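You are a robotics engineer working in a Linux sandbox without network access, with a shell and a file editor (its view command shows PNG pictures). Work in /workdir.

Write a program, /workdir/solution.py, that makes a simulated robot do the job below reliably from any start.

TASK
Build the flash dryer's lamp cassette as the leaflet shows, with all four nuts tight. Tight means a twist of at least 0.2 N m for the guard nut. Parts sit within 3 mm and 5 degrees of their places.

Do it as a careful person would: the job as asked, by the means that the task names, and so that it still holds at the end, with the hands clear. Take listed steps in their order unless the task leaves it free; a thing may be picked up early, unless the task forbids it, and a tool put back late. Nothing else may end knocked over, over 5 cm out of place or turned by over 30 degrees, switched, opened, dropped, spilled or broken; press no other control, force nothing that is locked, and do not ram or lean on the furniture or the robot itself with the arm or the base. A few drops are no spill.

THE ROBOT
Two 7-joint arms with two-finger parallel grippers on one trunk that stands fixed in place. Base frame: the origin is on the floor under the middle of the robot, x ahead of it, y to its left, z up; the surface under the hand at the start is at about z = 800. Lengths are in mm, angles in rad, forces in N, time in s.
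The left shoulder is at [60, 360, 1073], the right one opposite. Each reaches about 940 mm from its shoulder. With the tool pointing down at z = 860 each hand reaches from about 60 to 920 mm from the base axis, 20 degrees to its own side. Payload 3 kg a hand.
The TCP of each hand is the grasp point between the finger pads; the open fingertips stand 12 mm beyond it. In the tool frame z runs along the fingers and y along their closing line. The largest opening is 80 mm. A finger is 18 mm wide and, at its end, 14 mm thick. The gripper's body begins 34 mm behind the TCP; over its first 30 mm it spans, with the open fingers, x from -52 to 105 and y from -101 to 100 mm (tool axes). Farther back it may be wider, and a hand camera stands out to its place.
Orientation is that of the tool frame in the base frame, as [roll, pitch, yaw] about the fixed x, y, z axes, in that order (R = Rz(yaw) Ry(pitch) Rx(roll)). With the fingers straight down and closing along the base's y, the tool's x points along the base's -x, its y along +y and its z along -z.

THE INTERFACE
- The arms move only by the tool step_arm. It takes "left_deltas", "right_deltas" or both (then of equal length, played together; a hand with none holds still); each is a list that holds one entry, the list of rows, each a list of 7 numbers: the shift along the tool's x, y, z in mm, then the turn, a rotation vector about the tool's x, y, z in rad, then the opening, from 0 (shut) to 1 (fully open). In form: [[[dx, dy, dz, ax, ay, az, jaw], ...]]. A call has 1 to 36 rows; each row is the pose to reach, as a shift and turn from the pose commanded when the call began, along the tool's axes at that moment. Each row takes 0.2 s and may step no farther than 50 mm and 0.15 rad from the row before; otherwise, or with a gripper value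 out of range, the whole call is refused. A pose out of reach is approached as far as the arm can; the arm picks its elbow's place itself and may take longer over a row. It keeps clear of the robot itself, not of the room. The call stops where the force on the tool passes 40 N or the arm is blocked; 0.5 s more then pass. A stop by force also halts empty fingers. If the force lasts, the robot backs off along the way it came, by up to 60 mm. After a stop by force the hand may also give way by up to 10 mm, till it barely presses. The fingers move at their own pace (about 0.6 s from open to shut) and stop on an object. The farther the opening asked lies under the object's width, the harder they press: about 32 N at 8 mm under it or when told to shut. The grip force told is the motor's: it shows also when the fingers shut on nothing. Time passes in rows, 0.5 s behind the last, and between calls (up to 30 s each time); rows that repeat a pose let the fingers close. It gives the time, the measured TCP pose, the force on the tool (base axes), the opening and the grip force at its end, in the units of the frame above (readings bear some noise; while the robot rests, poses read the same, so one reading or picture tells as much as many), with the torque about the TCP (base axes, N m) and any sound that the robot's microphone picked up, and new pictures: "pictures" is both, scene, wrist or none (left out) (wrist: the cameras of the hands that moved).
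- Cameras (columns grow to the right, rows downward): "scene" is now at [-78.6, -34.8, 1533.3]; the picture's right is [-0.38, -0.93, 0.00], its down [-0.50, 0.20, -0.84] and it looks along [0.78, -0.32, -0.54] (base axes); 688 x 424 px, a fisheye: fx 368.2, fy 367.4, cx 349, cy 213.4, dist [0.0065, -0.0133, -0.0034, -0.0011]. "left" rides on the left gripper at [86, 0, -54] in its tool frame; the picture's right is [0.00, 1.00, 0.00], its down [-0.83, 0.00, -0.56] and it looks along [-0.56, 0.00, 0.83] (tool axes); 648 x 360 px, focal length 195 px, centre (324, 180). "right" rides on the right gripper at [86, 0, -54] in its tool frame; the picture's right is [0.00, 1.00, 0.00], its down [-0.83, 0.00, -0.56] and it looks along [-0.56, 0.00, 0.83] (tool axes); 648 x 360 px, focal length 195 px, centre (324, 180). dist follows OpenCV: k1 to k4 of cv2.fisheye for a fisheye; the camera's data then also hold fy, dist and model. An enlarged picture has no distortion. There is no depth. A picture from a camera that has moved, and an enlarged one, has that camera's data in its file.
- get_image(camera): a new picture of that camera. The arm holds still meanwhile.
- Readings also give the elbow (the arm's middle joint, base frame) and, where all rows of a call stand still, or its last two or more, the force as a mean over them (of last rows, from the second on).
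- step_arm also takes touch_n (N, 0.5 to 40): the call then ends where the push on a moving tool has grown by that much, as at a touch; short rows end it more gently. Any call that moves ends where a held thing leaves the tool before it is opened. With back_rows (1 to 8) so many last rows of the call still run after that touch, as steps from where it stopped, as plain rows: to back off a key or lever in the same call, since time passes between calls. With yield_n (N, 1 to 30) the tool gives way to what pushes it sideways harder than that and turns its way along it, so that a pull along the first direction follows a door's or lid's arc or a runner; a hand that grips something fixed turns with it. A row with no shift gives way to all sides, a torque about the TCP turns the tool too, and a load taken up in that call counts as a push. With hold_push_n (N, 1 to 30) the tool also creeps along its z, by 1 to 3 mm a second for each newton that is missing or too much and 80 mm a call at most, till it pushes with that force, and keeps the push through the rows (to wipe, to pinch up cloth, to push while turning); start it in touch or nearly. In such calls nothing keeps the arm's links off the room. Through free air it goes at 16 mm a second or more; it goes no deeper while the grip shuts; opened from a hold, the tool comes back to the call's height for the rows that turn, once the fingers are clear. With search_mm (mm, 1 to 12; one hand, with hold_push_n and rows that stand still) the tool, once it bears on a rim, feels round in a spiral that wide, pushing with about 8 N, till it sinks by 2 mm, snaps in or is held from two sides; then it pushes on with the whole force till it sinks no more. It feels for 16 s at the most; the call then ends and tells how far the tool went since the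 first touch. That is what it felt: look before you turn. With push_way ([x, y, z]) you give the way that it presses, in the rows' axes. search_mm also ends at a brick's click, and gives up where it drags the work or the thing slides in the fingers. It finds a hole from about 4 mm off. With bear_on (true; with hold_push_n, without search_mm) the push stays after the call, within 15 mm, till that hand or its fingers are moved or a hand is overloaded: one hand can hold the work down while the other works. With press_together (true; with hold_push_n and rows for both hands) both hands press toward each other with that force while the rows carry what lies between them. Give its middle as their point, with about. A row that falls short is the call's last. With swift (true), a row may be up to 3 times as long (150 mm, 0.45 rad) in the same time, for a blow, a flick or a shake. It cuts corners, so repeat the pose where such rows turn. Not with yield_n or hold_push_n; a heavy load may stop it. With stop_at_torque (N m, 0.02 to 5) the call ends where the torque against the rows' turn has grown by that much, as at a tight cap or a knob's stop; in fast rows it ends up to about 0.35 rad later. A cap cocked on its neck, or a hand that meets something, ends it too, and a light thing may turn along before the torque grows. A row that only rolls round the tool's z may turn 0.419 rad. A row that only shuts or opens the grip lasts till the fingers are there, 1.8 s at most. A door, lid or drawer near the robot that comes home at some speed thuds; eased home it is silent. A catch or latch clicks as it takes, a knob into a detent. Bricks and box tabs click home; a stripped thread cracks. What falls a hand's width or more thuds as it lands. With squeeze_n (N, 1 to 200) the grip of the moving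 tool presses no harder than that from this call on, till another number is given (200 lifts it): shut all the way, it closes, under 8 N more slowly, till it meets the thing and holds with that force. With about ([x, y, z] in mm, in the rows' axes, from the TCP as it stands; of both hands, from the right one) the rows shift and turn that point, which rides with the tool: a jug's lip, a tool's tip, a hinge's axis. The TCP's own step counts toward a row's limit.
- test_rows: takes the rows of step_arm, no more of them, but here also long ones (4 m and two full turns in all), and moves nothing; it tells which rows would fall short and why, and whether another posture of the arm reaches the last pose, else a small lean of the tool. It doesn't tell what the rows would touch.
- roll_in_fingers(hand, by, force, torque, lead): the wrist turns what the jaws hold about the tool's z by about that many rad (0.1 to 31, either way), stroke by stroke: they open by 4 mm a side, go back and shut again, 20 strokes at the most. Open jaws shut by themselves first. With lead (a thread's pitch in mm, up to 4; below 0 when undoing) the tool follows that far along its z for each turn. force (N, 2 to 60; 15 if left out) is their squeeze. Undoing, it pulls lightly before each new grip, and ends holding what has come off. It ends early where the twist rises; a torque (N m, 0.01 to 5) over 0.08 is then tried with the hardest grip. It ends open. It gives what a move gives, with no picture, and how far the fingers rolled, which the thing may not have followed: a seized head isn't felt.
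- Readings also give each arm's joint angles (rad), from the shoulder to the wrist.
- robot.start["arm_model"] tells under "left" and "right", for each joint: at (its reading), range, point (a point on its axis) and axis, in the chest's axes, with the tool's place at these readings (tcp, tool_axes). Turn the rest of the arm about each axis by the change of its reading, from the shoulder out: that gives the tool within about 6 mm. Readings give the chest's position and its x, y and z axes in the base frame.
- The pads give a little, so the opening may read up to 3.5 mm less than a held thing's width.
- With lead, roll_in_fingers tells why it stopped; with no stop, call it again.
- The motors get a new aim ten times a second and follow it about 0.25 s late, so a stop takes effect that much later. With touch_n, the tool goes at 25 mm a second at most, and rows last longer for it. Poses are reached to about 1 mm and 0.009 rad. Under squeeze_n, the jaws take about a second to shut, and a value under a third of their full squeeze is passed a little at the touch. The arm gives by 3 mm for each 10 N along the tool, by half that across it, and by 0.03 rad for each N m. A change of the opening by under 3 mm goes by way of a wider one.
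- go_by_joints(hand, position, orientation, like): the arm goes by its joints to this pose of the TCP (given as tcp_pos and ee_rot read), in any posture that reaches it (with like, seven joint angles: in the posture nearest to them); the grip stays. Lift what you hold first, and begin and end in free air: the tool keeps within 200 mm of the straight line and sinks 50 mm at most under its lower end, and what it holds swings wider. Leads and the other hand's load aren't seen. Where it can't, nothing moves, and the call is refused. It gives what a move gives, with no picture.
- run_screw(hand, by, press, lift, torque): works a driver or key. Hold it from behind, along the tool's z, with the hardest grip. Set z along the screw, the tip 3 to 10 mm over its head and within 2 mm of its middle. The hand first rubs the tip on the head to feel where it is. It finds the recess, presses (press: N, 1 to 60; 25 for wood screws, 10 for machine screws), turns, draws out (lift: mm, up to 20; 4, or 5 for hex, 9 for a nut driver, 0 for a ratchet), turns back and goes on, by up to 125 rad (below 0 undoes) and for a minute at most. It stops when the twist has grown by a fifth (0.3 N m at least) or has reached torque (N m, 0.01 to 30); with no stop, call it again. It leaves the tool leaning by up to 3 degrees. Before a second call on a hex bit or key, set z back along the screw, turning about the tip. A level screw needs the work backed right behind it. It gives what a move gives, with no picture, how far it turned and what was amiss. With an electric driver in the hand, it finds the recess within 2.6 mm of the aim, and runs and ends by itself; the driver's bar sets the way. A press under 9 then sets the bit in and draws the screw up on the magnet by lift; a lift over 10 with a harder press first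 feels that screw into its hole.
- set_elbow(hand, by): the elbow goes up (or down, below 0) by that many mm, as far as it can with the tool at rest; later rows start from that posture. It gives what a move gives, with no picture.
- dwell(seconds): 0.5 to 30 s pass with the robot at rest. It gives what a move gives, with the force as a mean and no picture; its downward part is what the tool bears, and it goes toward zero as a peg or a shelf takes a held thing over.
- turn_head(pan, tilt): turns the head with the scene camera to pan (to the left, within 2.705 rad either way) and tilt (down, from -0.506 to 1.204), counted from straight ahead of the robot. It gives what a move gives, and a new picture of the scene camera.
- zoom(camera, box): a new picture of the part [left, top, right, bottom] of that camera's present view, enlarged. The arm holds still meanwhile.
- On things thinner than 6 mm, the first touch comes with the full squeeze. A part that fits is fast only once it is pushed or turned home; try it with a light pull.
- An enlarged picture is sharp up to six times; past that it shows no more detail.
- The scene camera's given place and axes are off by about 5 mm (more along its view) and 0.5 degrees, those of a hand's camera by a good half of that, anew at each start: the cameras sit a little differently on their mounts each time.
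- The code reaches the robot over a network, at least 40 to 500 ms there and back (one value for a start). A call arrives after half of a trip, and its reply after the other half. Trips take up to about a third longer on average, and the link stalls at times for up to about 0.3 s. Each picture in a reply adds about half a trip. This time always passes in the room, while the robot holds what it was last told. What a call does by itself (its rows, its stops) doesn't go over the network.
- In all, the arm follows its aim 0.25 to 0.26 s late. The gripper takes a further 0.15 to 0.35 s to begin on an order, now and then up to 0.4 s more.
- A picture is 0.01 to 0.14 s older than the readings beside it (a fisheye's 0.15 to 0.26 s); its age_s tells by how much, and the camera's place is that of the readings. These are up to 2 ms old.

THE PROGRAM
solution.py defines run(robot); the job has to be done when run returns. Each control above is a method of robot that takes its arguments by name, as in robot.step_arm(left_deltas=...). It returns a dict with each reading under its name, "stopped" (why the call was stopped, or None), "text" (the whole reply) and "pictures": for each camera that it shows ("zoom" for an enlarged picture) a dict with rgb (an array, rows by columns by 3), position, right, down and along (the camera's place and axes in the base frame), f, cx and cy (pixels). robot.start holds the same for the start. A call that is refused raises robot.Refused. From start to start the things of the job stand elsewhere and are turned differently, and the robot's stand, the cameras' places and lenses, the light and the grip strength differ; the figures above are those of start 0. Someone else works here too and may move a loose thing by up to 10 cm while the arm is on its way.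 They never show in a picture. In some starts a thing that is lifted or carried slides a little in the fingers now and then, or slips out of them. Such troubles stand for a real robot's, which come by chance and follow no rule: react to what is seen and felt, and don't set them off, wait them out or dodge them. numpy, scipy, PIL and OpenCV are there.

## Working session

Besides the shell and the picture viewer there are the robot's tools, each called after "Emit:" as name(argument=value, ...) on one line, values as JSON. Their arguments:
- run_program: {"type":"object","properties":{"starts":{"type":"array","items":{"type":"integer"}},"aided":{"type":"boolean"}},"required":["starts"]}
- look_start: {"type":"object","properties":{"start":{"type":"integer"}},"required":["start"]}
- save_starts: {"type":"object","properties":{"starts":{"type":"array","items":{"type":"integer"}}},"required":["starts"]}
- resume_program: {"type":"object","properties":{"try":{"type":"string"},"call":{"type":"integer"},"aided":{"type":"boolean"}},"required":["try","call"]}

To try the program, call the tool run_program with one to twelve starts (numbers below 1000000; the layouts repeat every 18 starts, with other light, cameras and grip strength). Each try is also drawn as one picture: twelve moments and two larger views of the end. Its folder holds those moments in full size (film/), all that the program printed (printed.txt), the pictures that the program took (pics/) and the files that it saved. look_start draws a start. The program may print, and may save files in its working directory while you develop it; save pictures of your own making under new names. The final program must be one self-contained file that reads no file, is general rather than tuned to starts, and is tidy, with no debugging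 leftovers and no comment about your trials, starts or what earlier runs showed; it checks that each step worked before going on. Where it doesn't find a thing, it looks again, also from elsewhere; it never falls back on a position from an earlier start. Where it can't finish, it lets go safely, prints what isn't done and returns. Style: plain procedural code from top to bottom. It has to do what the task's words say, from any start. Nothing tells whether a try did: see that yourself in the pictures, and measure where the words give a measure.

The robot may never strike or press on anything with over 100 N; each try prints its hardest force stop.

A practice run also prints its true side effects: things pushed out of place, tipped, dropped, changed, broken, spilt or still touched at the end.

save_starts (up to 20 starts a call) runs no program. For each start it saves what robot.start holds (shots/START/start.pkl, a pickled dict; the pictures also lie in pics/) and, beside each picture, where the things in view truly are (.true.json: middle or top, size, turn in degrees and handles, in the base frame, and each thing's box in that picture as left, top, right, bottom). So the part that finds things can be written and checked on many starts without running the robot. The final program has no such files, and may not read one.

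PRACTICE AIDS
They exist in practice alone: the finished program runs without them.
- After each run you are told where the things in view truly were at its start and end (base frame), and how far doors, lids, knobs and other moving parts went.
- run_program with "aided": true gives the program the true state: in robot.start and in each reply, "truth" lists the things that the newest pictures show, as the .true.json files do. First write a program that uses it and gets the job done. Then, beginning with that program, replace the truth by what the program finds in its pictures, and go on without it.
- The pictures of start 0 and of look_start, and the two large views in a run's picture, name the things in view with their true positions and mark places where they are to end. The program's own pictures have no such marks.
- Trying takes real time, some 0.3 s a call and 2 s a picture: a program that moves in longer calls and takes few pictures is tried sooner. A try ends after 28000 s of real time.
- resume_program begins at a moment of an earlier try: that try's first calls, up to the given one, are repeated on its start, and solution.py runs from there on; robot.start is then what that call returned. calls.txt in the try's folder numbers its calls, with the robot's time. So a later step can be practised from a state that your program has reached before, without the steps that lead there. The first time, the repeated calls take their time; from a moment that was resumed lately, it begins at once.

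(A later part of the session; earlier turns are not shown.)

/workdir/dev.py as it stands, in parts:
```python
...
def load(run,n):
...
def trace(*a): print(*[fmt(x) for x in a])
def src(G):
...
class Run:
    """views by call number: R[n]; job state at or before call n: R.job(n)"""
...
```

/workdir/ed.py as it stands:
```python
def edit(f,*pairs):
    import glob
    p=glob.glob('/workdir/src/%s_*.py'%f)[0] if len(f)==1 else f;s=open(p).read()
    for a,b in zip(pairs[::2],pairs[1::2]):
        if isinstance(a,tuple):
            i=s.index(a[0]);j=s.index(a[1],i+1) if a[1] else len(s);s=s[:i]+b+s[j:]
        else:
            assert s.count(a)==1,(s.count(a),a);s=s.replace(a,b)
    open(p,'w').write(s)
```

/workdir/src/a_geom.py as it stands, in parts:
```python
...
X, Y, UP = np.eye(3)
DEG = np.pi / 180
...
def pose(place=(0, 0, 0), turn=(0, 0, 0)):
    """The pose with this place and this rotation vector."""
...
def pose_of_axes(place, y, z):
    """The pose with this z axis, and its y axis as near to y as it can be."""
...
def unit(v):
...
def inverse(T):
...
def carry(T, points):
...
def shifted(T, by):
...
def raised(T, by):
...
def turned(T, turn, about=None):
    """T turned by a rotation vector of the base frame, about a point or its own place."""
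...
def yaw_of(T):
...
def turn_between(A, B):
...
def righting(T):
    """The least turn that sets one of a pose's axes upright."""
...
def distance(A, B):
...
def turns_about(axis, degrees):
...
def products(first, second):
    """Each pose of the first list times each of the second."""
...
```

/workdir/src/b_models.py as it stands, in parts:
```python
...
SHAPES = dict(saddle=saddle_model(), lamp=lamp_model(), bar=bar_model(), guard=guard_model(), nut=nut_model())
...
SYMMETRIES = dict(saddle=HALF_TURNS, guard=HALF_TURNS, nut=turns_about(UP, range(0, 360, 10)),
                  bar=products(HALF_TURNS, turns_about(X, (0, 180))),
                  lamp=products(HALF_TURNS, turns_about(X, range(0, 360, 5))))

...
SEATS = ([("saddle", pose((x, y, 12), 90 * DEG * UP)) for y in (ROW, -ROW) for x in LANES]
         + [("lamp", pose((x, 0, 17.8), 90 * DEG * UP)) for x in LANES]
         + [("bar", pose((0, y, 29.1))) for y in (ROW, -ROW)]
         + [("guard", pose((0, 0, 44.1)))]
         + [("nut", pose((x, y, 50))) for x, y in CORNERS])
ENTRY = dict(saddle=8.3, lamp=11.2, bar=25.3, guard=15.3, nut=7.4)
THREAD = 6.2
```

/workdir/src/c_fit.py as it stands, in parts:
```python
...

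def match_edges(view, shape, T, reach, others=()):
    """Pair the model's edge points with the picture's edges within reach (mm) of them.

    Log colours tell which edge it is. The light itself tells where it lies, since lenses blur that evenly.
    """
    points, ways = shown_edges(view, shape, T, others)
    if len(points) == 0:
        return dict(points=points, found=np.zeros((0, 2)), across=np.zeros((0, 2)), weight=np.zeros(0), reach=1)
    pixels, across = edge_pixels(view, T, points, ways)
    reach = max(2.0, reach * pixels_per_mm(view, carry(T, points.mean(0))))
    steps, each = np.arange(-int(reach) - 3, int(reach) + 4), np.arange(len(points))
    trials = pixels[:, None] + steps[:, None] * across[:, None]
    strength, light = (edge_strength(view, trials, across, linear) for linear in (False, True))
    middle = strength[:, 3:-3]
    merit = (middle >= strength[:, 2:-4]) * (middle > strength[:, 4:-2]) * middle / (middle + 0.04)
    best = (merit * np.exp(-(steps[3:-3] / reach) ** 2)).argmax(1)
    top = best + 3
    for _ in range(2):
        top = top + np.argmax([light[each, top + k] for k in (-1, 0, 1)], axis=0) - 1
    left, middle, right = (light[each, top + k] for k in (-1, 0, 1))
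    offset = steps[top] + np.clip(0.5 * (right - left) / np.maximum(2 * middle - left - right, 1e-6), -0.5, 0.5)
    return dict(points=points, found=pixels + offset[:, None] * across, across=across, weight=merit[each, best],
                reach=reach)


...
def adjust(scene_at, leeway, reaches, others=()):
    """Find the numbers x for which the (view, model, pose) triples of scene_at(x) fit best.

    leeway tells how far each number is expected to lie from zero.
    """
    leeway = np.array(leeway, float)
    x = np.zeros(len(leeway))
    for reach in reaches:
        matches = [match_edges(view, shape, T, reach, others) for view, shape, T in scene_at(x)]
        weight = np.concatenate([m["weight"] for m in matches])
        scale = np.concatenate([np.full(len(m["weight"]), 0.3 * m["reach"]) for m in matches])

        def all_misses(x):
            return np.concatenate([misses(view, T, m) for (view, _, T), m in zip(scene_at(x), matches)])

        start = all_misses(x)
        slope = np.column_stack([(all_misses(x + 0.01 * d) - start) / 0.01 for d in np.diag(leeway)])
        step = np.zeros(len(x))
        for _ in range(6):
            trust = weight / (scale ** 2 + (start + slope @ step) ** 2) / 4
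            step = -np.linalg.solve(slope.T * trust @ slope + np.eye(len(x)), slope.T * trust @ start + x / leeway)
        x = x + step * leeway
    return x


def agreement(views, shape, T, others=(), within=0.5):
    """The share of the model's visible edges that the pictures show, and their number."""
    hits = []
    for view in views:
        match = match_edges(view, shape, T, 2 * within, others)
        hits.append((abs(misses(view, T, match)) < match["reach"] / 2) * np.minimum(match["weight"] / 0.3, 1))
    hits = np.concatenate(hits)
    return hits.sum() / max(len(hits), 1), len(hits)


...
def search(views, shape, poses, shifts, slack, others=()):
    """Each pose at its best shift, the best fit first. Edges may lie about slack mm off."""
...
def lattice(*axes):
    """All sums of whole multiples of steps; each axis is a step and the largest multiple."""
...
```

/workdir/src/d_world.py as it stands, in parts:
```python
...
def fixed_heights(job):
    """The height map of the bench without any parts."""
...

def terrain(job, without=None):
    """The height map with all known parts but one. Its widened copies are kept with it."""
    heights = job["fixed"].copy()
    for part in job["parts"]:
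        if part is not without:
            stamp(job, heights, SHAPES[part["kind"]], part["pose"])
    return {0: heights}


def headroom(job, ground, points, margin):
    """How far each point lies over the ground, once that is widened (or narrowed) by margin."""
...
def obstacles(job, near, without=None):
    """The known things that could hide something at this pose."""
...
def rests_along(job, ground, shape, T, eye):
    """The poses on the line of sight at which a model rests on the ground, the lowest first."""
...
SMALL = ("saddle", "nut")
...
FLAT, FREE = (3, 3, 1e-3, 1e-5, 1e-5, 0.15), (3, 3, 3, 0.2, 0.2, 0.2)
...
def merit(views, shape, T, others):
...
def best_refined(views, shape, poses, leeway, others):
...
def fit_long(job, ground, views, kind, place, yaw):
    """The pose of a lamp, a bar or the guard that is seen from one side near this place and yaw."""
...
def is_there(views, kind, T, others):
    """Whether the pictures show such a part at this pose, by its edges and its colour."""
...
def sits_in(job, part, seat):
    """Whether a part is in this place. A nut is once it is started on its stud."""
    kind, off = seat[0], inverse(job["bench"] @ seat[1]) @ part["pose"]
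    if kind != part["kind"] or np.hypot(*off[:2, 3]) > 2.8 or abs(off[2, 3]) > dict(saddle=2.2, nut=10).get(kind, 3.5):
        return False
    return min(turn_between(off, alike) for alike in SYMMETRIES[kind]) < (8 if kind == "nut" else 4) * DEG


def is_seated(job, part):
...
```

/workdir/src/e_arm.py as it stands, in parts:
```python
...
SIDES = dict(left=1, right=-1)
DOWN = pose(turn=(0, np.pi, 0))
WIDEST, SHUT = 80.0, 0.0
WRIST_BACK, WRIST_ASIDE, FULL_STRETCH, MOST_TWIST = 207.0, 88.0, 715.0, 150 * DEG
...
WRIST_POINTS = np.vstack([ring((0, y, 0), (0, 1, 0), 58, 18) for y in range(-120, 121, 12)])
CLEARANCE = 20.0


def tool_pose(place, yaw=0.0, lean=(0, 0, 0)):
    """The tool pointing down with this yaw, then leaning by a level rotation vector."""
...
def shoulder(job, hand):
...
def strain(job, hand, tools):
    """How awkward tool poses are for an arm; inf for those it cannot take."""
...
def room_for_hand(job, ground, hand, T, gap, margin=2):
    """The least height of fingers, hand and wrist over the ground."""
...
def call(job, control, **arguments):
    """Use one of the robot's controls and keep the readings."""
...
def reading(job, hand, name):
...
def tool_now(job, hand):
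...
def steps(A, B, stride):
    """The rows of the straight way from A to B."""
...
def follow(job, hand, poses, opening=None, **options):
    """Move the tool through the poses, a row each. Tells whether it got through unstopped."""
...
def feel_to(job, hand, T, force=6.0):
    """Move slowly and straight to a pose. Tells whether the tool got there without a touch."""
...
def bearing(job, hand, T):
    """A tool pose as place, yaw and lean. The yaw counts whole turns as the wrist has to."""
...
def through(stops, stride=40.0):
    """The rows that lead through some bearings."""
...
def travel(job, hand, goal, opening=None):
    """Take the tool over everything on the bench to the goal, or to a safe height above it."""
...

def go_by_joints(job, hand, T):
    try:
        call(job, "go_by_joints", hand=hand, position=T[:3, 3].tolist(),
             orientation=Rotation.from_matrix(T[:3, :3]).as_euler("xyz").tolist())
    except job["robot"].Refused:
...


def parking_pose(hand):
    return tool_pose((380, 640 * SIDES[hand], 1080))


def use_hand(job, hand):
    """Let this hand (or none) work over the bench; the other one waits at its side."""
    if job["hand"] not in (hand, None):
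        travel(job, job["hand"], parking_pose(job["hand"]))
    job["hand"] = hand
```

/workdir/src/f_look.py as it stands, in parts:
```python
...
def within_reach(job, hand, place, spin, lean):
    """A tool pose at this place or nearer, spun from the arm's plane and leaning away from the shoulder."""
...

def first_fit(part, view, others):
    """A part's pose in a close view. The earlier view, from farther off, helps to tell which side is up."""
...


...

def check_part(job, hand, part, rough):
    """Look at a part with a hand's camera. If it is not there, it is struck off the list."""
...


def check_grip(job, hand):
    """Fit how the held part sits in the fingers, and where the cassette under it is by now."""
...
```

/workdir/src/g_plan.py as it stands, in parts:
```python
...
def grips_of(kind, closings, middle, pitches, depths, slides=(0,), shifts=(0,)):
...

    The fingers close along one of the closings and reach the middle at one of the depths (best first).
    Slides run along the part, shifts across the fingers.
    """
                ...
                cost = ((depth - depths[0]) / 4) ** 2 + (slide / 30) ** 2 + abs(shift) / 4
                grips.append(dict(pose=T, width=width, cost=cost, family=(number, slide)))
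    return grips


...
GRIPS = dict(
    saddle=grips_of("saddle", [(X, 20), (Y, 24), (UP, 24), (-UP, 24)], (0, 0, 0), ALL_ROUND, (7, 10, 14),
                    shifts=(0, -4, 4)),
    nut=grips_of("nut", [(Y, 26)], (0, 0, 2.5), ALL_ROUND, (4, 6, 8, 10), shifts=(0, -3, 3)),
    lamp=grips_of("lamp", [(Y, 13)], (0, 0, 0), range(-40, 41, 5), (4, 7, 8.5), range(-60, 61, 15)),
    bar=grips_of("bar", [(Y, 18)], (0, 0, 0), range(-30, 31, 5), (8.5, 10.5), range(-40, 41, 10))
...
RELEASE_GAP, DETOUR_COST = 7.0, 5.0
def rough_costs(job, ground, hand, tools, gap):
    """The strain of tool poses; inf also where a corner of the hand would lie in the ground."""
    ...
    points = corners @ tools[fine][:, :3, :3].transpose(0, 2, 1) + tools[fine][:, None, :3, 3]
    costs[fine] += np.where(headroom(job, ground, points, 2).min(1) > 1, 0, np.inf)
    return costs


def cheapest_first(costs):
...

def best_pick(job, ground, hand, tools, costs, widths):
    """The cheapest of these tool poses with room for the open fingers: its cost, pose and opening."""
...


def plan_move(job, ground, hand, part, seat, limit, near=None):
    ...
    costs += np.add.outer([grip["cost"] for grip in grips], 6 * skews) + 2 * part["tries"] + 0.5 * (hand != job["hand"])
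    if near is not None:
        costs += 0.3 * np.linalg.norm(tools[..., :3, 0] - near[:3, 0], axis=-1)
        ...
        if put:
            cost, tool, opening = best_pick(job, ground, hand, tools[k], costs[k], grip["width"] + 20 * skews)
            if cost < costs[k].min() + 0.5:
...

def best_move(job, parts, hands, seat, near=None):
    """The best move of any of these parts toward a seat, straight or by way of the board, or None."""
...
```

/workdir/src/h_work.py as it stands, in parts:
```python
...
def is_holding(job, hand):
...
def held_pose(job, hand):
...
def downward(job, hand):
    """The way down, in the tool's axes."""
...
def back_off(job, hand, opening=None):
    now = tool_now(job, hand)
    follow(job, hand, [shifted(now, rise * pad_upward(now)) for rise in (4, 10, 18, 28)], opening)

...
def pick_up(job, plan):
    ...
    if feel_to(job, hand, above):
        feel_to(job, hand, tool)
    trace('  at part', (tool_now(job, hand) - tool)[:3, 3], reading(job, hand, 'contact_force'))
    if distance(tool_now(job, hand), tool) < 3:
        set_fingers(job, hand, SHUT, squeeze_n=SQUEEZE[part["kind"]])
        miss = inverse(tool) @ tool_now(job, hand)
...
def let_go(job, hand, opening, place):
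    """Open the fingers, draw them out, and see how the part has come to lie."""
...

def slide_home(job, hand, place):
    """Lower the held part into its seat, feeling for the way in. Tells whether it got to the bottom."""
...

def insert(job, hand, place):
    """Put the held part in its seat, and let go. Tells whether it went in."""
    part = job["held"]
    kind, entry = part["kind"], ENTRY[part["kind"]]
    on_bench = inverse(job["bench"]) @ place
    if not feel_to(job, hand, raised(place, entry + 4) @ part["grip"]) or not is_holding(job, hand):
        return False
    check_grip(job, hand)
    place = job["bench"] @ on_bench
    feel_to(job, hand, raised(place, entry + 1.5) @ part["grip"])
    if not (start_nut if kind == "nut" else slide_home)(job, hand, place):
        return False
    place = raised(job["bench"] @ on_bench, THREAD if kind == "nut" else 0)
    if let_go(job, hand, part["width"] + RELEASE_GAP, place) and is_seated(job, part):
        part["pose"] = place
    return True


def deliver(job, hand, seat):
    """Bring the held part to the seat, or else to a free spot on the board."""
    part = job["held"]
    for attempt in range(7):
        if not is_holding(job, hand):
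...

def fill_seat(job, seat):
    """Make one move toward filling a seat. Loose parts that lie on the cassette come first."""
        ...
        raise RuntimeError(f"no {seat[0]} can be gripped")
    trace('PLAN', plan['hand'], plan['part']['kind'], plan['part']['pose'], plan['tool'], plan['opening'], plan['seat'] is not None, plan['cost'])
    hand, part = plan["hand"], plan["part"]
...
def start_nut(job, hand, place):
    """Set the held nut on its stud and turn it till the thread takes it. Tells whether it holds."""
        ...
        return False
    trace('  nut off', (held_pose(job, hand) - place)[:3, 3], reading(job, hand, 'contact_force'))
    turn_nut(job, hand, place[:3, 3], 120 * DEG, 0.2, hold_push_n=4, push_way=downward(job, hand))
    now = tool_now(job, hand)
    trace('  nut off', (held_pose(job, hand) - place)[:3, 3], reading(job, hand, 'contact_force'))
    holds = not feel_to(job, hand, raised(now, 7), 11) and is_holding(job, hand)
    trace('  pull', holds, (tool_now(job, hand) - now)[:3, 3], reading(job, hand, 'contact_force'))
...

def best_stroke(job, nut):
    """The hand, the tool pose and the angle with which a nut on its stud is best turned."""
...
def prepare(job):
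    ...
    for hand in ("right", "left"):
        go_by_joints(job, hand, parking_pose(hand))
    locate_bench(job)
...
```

```bash
cd /workdir && grep -l best_move t*.py; cat $(grep -l best_move t*.py | tail -1); python3 - <<'E'
import json,glob
for s in range(18):
    th={}
    for f in glob.glob('/workdir/shots/%d/pics/*.true.json'%s):
        for t in json.load(open(f))['things']: th[tuple(t['centre'])]=t
    print(s,[(t['name'].split()[-1][:3],*map(int,t['centre']),int(t['yaw']),t['tilt']) for t in th.values() if (t['name']=='quartz lamp' and t['centre'][2]!=829) or t['centre'][0]>885 or (t['name']=='keeper bar' and t['centre'][2]!=825) or (t['name']=='lamp guard' and t['yaw']!=-90)])
E
```

```text
0 [('sad', 887, 296, 812, -88, 90), ('lam', 774, 103, 818, 180, 11)]
1 [('gua', 720, -340, 822, -118, 0)]
2 [('lam', 810, 304, 818, -177, 0), ('gua', 860, -416, 822, -95, 0)]
3 [('lam', 613, 364, 806, 164, 0), ('gua', 734, -351, 822, -67, 0)]
4 [('sad', 905, 91, 812, -59, 0), ('lam', 652, 236, 807, 3, 169), ('lam', 867, -98, 806, 91, 0)]
5 [('lam', 627, 235, 818, -87, 11)]
6 []
7 [('sad', 886, -57, 812, 90, 90), ('lam', 811, -8, 818, 95, 0), ('gua', 761, -319, 822, -17, 0)]
8 [('sad', 923, 121, 812, 146, 0), ('lam', 838, -84, 818, 87, 11), ('gua', 729, -461, 822, -2, 0)]
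9 [('lam', 821, -125, 818, -84, 0)]
10 [('lam', 867, 266, 806, 91, 34), ('gua', 785, -345, 822, -177, 0)]
11 [('sad', 892, 324, 812, -102, 0), ('lam', 769, 456, 806, -1, 0), ('gua', 797, -321, 822, 11, 0)]
12 [('sad', 903, 175, 824, 36, 0), ('lam', 957, 309, 807, -60, 137), ('gua', 818, -321, 822, -88, 0)]
13 []
14 [('sad', 901, 266, 812, 11, 0), ('lam', 840, 50, 818, -80, 11), ('gua', 736, -269, 822, 6, 0)]
15 [('lam', 895, 257, 806, 95, 105)]
16 [('lam', 950, 244, 806, 109, 0)]
17 [('lam', 836, 103, 818, 101, 6), ('gua', 758, -496, 822, -20, 0)]
```

```bash
cd /workdir && python3 - <<'E'
from ed import edit
edit('b','turns_about(X, range(0, 360, 5))))','turns_about(X, np.arange(0, 360, 2.5))))')
edit('c','def match_edges(view, shape, T, reach, others=()):','def match_edges(view, shape, T, reach, others, exact):',
'''    Log colours tell which edge it is. The light itself tells where it lies, since lenses blur that evenly.''',
'''    Log colours tell which edge it is. The light itself tells its exact place, since lenses blur that evenly.''',
'for linear in (False, True))','for linear in (False, exact))',
'match_edges(view, shape, T, reach, others) for','match_edges(view, shape, T, reach, others, True) for',
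'match_edges(view, shape, T, 2 * within, others)','match_edges(view, shape, T, 2 * within, others, False)')
edit('d','''    return min(turn_between(off, alike) for alike in SYMMETRIES[kind]) < (8 if kind == "nut" else 4) * DEG''',
'''    alike = SYMMETRIES[kind][(SYMMETRIES[kind] * off).sum((1, 2)).argmax()]
    return turn_between(off, alike) < (8 if kind == "nut" else 4) * DEG''')
edit('e',('def go_by_joints','def use_hand'),'''def parking_pose(hand):
    return tool_pose((380, 640 * SIDES[hand], 1080))


def park(job, hand):
    """Take a hand that is high in the air to its side, with the elbow out of the scene camera's view."""
    T = parking_pose(hand)
    try:
        call(job, "go_by_joints", hand=hand, position=T[:3, 3].tolist(), like=PARKED_JOINTS,
             orientation=Rotation.from_matrix(T[:3, :3]).as_euler("xyz").tolist())
    except job["robot"].Refused:
        follow(job, hand, through([bearing(job, hand, tool_now(job, hand)), bearing(job, hand, T)]))


''','''parking_pose(job["hand"]))
''','''parking_pose(job["hand"]))
        park(job, job["hand"])
''','CLEARANCE = 20.0','CLEARANCE = 20.0\nPARKED_JOINTS = [-0.72, -0.3, 0.0, 2.4, 0.0, 1.1, -0.72]')
edit('f',('def first_fit','def check_part'),'''def refit_small(part, view, others):
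    """A saddle's or nut's pose in a first close view. The earlier view helps to tell which side is up."""
    kind, shape, before = part["kind"], SHAPES[part["kind"]], part["pose"]
    eye = (part["views"] + [view])[0]["pose"][:3, 3]
    sight = pose_of_axes(eye, Y, before[:3, 3] - eye)[:3, :3].T
    turns = [turned(before, k * DEG * UP) for k in (0, -8, 8)]
    T = search([view], shape, turns, lattice(*zip(2 * sight, (4, 4, 10))), 2, others)[0]
    T = best_refined([view], shape, [T], FREE, others)
    lies = products(turns_about(X, (0, 90, 180, 270)), turns_about(UP, (0, 90) if kind == "saddle" else (0,)))
    fits = []
    for lie in (*lies, *products(turns_about(Y, (90, 270)), turns_about(UP, (0, 90)))):
        pairs = [([v], best_refined([v], shape, [P @ lie], FREE, others))
                 for v, P in zip([view] + part["views"], (T, before))]
        fits.append((sum(merit(views, shape, P, others) for views, P in pairs), pairs[0][1]))
    return max(fits, key=lambda fit: fit[0])[1]


def refit(job, part, view, rough):
    """Fit a part's pose to a new view. Tells whether that shows the part there.

    A single view tells heights poorly, so the part is taken to lie level unless it clearly does not.
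    """
    kind, shape, T = part["kind"], SHAPES[part["kind"]], part["pose"]
    ground, others = terrain(job, part), obstacles(job, T, part)
    views = [view] if rough else part["views"] + [view]
    rests = []
    if rough and kind in SMALL:
        T = refit_small(part, view, others)
    else:
        rests = [fit_long(job, ground, views, kind, T[:3, 3], yaw_of(T))] if rough else []
        T = best_refined(views, shape, [T, *rests], FREE if kind in SMALL else (3, 3, 3, 0.03, 0.03, 0.1), others)
    trace('  refit', kind, part['pose'], '->', T, merit(views, shape, T, others))
    if not is_seated(job, dict(part, pose=T)):
        rests += rests_along(job, ground, shape, turned(T, righting(T)), view["pose"][:3, 3])
        rest = best_refined(views, shape, rests, FLAT, others)
        near = distance(rest, T) + shape["radius"] * turn_between(rest, T) < (3 if kind in SMALL else 6)
        sunk = headroom(job, ground, carry(T, shape["skin"]), -3).min() < -3
        trace('  rests', rest, near, sunk, merit(views, shape, rest, others))
        if near or merit(views, shape, rest, others) > (0.4 if sunk else 0.9) * merit(views, shape, T, others):
            T = rest
    part["pose"], part["views"] = T, [view]
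    return is_there([view], kind, T, others)


''')
edit('g','(4, 7, 8.5), range(-60, 61, 15))','(4, 7, 8.5, 10, 11.5), range(-63, 64, 21))',
'''                grips.append(dict(pose=T, width=width, cost=cost, family=(number, slide)))''',
'''                room = -0.5 if kind == "lamp" and depth > 9 else 1
                grips.append(dict(pose=T, width=width, cost=cost, room=room, family=(number, slide)))''',
'''    Slides run along the part, shifts across the fingers.''','''    Slides run along the part, shifts across the fingers. For a lamp at the very tips, these go down to the ground.''',
'headroom(job, ground, points, 2).min(1) > 1, 0','headroom(job, ground, points, 2).min(1) > -0.5, 0',
('def best_pick','    if near is not None'),'''def ways_to_grip(job, ground, hand, kind, T):
    """For each grip and each way to take it on a part at T: the tool's pose, its cost and the part's width.

    A saddle may be gripped askew: it turns as the fingers shut.
    """
    skews = np.array((0, -12, 12, -24, 24) if kind == "saddle" else (0,)) * DEG
    lies = products([turned(T, skew * UP) for skew in skews], SYMMETRIES[kind])
    skews = np.repeat(abs(skews), len(SYMMETRIES[kind]))
    poses, costs, widths = (np.array([grip[key] for grip in GRIPS[kind]]) for key in ("pose", "cost", "width"))
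    tools = lies @ poses[:, None]
    costs = rough_costs(job, ground, hand, tools, widths.max()) + np.add.outer(costs, 6 * skews)
    return tools, costs, np.add.outer(widths, 20 * skews)


def best_pick(job, ground, hand, grip, tools, costs, widths):
    """The cheapest way to take a grip with room for the open fingers: its cost, tool pose and opening."""
    best = (np.inf, None, None)
    for k in cheapest_first(costs):
        for spare, extra in ((14, 0), (10, 0.4), (6, 1.5)):
            if costs[k] + extra < best[0] and all(room_for_hand(job, ground, hand, tools[k], gap) > grip["room"]
                                                  for gap in (widths[k] + spare, grip["width"])):
                best = (costs[k] + extra, tools[k], widths[k] + spare)
    return best


def can_grip(job, ground, kind, T):
    for hand in SIDES:
        tools, costs, widths = ways_to_grip(job, ground, hand, kind, T)
        for k in cheapest_first(costs.min(1)):
            if best_pick(job, ground, hand, GRIPS[kind][k], tools[k], costs[k], widths[k])[0] < np.inf:
                return True
    return False


def plan_move(job, ground, hand, part, seat, limit, near=None):
    """The best way under a limit of cost for a hand to bring a part to the seat or, without one, aside.

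    A grip like the pose near is preferred.
    """
    kind, grips = part["kind"], GRIPS[part["kind"]]
    tools, costs, widths = ways_to_grip(job, ground, hand, kind, part["pose"])
    costs += 2 * part["tries"] + 0.5 * (hand != job["hand"])
''',
'best_pick(job, ground, hand, tools[k], costs[k], grip["width"] + 20 * skews)','best_pick(job, ground, hand, grip, tools[k], costs[k], widths[k])')
open('src/g_plan.py','a').write('''

def freeing_shift(job, ground, part):
    """The shortest shift along the ground after which a part can be gripped, or None. A lamp only rolls."""
    skin = carry(part["pose"], SHAPES[part["kind"]]["skin"])
    across = pose(turn=(yaw_of(part["pose"]) + 90 * DEG) * UP)
    ways = (across @ turns_about(UP, range(0, 360, 180 if part["kind"] == "lamp" else 45)))[:, :3, 0]
    for length in range(2, 100, 2):
        ways = [way for way in ways if headroom(job, ground, skin + length * way, -3).min() > -2]
        for way in ways:
            if can_grip(job, ground, part["kind"], shifted(part["pose"], length * way)):
                return (length + 2) * way
    return None


def best_drag(job, ground, part, shift):
    """How the shut fingertips, pressing on a part, best draw it along: hand, first and last pose, or None."""
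    way, middle = unit(shift), part["pose"][:3, 3]
    skin = carry(part["pose"], SHAPES[part["kind"]]["skin"]) - middle
    slides = (0, -40, 40) if part["kind"] == "lamp" else (0,)
    drags = []
    for quarter, lean, slide, length in itertools.product(range(4), range(-45, 46, 3), slides, (4, 7, 10, 14)):
        T = tool_pose(middle, np.arctan2(way[1], way[0]) + quarter * np.pi / 2, lean * DEG * np.cross(way, UP))
        T = shifted(T, slide * part["pose"][:3, 0] + ((skin @ T[:3, 2]).min() - FINGERTIP) * T[:3, 2])
        length = min(length, np.linalg.norm(shift))
        rolling = unit(way - T[:3, 2] * (way @ T[:3, 2])) * (part["kind"] == "lamp")
        for hand, start in itertools.product(SIDES, (-length / 2, -7, 7 - length)):
            ends = np.array([shifted(T, start * rolling), shifted(T, (start + length) * rolling + length * way)])
            drags.append((strain(job, hand, ends).mean() + abs(slide) / 20 - length / 2, hand, ends))
    for cost, hand, ends in sorted(drags, key=lambda drag: drag[0]):
        if cost < np.inf and all(room_for_hand(job, ground, hand, T, SHUT, 1) > 1 for T in ends):
            return hand, *ends
    return None
''')
edit('e','WIDEST, SHUT = 80.0, 0.0','WIDEST, SHUT, FINGERTIP = 80.0, 0.0, 12.0')
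edit('h','''        feel_to(job, hand, tool)
    trace('  at part\'''','''        feel_to(job, hand, tool if plan["grip"]["room"] > 0 else raised(tool, -5))
    trace('  at part\'''',
'''    if distance(tool_now(job, hand), tool) < 3:
''','''    if distance(tool_now(job, hand), raised(tool, -1)) < 4:
''',
('    now = tool_now(job, hand)\n    trace(\'  nut off','def best_stroke'),'''    trace('  nut off', (held_pose(job, hand) - place)[:3, 3], reading(job, hand, 'contact_force'))
    return is_holding(job, hand) and not comes_free(job, hand, 14)


''',
'def slide_home','''def comes_free(job, hand, rise):
    """Pull the held part up lightly. Tells whether it came along."""
    start = tool_now(job, hand)
    for _ in range(2):
        if feel_to(job, hand, raised(start, rise), 5):
            break
    trace('  pull', (tool_now(job, hand) - start)[:3, 3], reading(job, hand, 'contact_force'))
    return tool_now(job, hand)[2, 3] - start[2, 3] > rise / 3


def slide_home''',
('def insert','def deliver'),'''def insert(job, hand, place):
    """Put the held part in its seat, and let go. Tells whether it went in."""
    part = job["held"]
    kind, entry = part["kind"], ENTRY[part["kind"]]
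    on_bench = inverse(job["bench"]) @ place
    if not feel_to(job, hand, raised(place, entry + 4) @ part["grip"]) or not is_holding(job, hand):
        return False
    check_grip(job, hand)
    place = job["bench"] @ on_bench
    feel_to(job, hand, raised(place, entry + 1.5) @ part["grip"])
    if kind == "nut":
        place, stays = raised(place, THREAD), start_nut(job, hand, place)
    else:
        stays = slide_home(job, hand, place) or not comes_free(job, hand, entry + 4)
    if not stays or not is_holding(job, hand):
        return False
    if let_go(job, hand, part["width"] + RELEASE_GAP, place) and is_seated(job, part):
        part["pose"] = place
    return True


''',
('def fill_seat','    trace(\'PLAN'),'''def look_at(job, part):
    """Look at a part from above with the nearer hand. Tells whether it is there."""
    place = part["pose"][:3, 3]
    hand = min(SIDES, key=lambda hand: np.linalg.norm(place - shoulder(job, hand)))
    use_hand(job, hand)
    for height in (130, 70):
        travel(job, hand, within_reach(job, hand, place + height * UP, -180 * SIDES[hand] * DEG, 20 * DEG), WIDEST)
        if not check_part(job, hand, part, rough=height == 130):
            return False
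    return True


def drag(job, part, hand, first, last):
    """Press on a part with the shut fingertips and draw it along."""
    use_hand(job, hand)
    if travel(job, hand, first, SHUT) and feel_to(job, hand, raised(first, 8)):
        feel_to(job, hand, raised(first, -5), 4.5)
        trace('  drag', first, last, (tool_now(job, hand) - first)[:3, 3])
        last = raised(last, tool_now(job, hand)[2, 3] - first[2, 3])
        follow(job, hand, steps(tool_now(job, hand), last, 1.2), hold_push_n=4, push_way=downward(job, hand))
        trace('  dragged', (tool_now(job, hand) - last)[:3, 3], reading(job, hand, 'contact_force'))
        part["pose"] = shifted(part["pose"], (last - first)[:3, 3] * (1, 1, 0) / (2 if part["kind"] == "lamp" else 1))
        part["views"] = []
    travel(job, hand, raised(last, 60), WIDEST)
    check_part(job, hand, part, rough=True)


def make_room(job, parts, seat):
    """For parts that offer no grip: look closer, and give a move that clears a neighbour away or drag one free."""
    part = min(parts, key=lambda part: part["tries"])
    part["tries"] += 1
    if part["tries"] % 3 == 1 and (not look_at(job, part) or best_move(job, [part], SIDES, seat)):
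        return None
    for other in job["parts"]:
        if other is not part and not is_seated(job, other) and distance(other["pose"], part["pose"]) < 220:
            plan = can_grip(job, terrain(job, part, other), part["kind"], part["pose"]) and best_move(job, [other], SIDES)
            if plan:
                return plan
    ground = terrain(job, part)
    shift = freeing_shift(job, ground, part)
    stroke = shift is not None and best_drag(job, ground, part, shift)
    trace('FREE', part['kind'], part['pose'], shift, stroke)
    if stroke:
        drag(job, part, *stroke)
    elif part["tries"] > 4:
        raise RuntimeError(f"a {part['kind']} lies where it cannot be gripped")
    return None


def fill_seat(job, seat):
    """Make one move toward filling a seat. Loose parts that lie on the cassette come first."""
    loose = [part for part in job["parts"] if not is_seated(job, part)]
    in_the_way = [part for part in loose if (abs(carry(
        inverse(job["bench"]) @ part["pose"], SHAPES[part["kind"]]["skin"])[:, :2]) < 102).all(1).any()]
    parts = in_the_way or [part for part in loose if part["kind"] == seat[0]]
    if not parts:
        raise RuntimeError(f"a {seat[0]} is not to be found")
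    plan = best_move(job, parts, SIDES, seat) or make_room(job, parts, seat)
    if not plan:
        return
''',
'go_by_joints(job, hand, parking_pose(hand))','park(job, hand)')
edit('g','def best_move(job, parts, hands, seat, near=None):','def best_move(job, parts, hands, seat=None, near=None):')
edit('d','def terrain(job, without=None):','def terrain(job, *without):','all known parts but one.','all known parts but these.','        if part is not without:\n            stamp','        if not any(part is other for other in without):\n            stamp')
E
cat > t18.py <<'E'
from dev import *
import time
src(globals());G=globals()
base=Run(G,'016_start10').job(999)
for s in (4,10,12,15,16,14,17,8):
    th={}
    for f in glob.glob('/workdir/shots/%d/pics/*.true.json'%s):
        for t in json.load(open(f))['things']: th[tuple(t['centre'])]=t
    bars=[t['centre'] for t in th.values() if t['name']=='keeper bar'];c=np.mean(bars,0)
    job=dict(base,bench=pose((c[0]+128,c[1],820)),leaflet=shifted(base['leaflet'],(c[0]+128-675,c[1]+80-30,0)));job['fixed']=fixed_heights(job)
    job['parts']=[dict(kind='lamp',pose=pose((*t['centre'][:2],{806:806.4,807:806.4,818:818.4}.get(t['centre'][2],829)),t['yaw']*DEG*UP),tries=0,views=[]) for t in th.values() if t['name']=='quartz lamp' and t['centre'][2]!=829]
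    p=max(job['parts'],key=lambda p:p['pose'][0,3])
    job['parts']+=[dict(kind=k,pose=job['bench']@T,tries=0) for k,T in SEATS[:11]]
    for _ in range(6):
        t0=time.time();pl=best_move(job,[p],SIDES,SEATS[11])
        trace(s,p['pose'],pl and (pl['hand'],pl['tool'],inverse(pl['grip']['pose']),pl['opening'],pl['seat'] is not None,pl['cost']),time.time()-t0)
        if pl: break
        g=terrain(job,p);sh=freeing_shift(job,g,p);st=sh is not None and best_drag(job,g,p,sh);trace('   ',sh,st,time.time()-t0)
        if not st: break
        p['pose']=shifted(p['pose'],(st[2]-st[1])[:3,3]*(.5,.5,0))
E
python3 t18.py
```

```text
4 <867.0 -98.0 806.4 y91.0 t0.0> None 0.14
    None False 2.65
10 <867.0 266.0 806.4 y91.0 t0.0> (left <865.5 329.0 814.9 y91.0 t177.5> <-63.0 0.0 8.5 y180.0 t180.0> 27.00 True 6.35) 0.19
12 <957.0 309.0 806.4 y-60.0 t0.0> None 0.12
    None False 3.22
15 <895.0 257.0 806.4 y95.0 t0.0> (left <892.5 256.8 817.6 y95.0 t167.5> <-0.0 0.0 11.5 y180.0 t180.0> 27.00 True 4.49) 0.17
16 <950.0 244.0 806.4 y109.0 t0.0> None 0.11
    (-26.47 -9.12 0.00) (left <941.3 241.0 822.5 y19.0 t141.0> <924.5 235.2 816.2 y19.0 t141.0>) 2.01
16 <941.6 241.1 806.4 y109.0 t0.0> None 0.12
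    (-18.91 -6.51 0.00) (left <936.7 239.4 825.4 y19.0 t144.0> <912.8 231.2 817.1 y19.0 t144.0>) 1.60
16 <929.6 237.0 806.4 y109.0 t0.0> None 0.17
    (-5.67 -1.95 0.00) (left <920.1 233.7 821.8 y19.0 t150.0> <909.5 230.1 818.8 y19.0 t150.0>) 0.92
16 <924.3 235.2 806.4 y109.0 t0.0> (left <901.2 298.0 817.1 y106.3 t158.7> <-59.2 0.0 33.0 y180.0 t160.0> 23.00 True 10.82) 0.15
14 <840.0 50.0 818.4 y-80.0 t0.0> (left <834.9 71.3 828.3 y99.3 t171.0> <-20.9 0.0 11.8 y180.0 t175.0> 27.00 True 3.44) 0.19
17 <836.0 103.0 818.4 y101.0 t0.0> (left <831.5 124.3 826.9 y100.8 t174.4> <-20.9 0.0 10.3 y180.0 t175.0> 27.00 True 2.07) 0.19
8 <838.0 -84.0 818.4 y87.0 t0.0> (right <836.7 -84.8 828.3 y-92.3 t171.0> <0.0 0.0 10.0 y180.0 t175.0> 27.00 True 3.29) 0.19
```

```bash
cd /workdir && ls && wc -l src/*.py
```

```text
build.py
dev.py
devtail.py
ed.py
mont.py
pics
runs
shots
solution.py
src
start0
t1.py
t10.py
t11.py
t12.py
t13.py
t14.py
t15.py
t16.py
t17.py
t18.py
t2.py
t3.py
t4.py
t5.py
t6.py
t7.py
t8.py
t9.py
t_dims.py
tmp
x1.py
x2.py
xhead.py
  201 src/a_geom.py
  109 src/b_models.py
  199 src/c_fit.py
  331 src/d_world.py
  171 src/e_arm.py
  263 src/f_look.py
  208 src/g_plan.py
  358 src/h_work.py
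 1840 total
```

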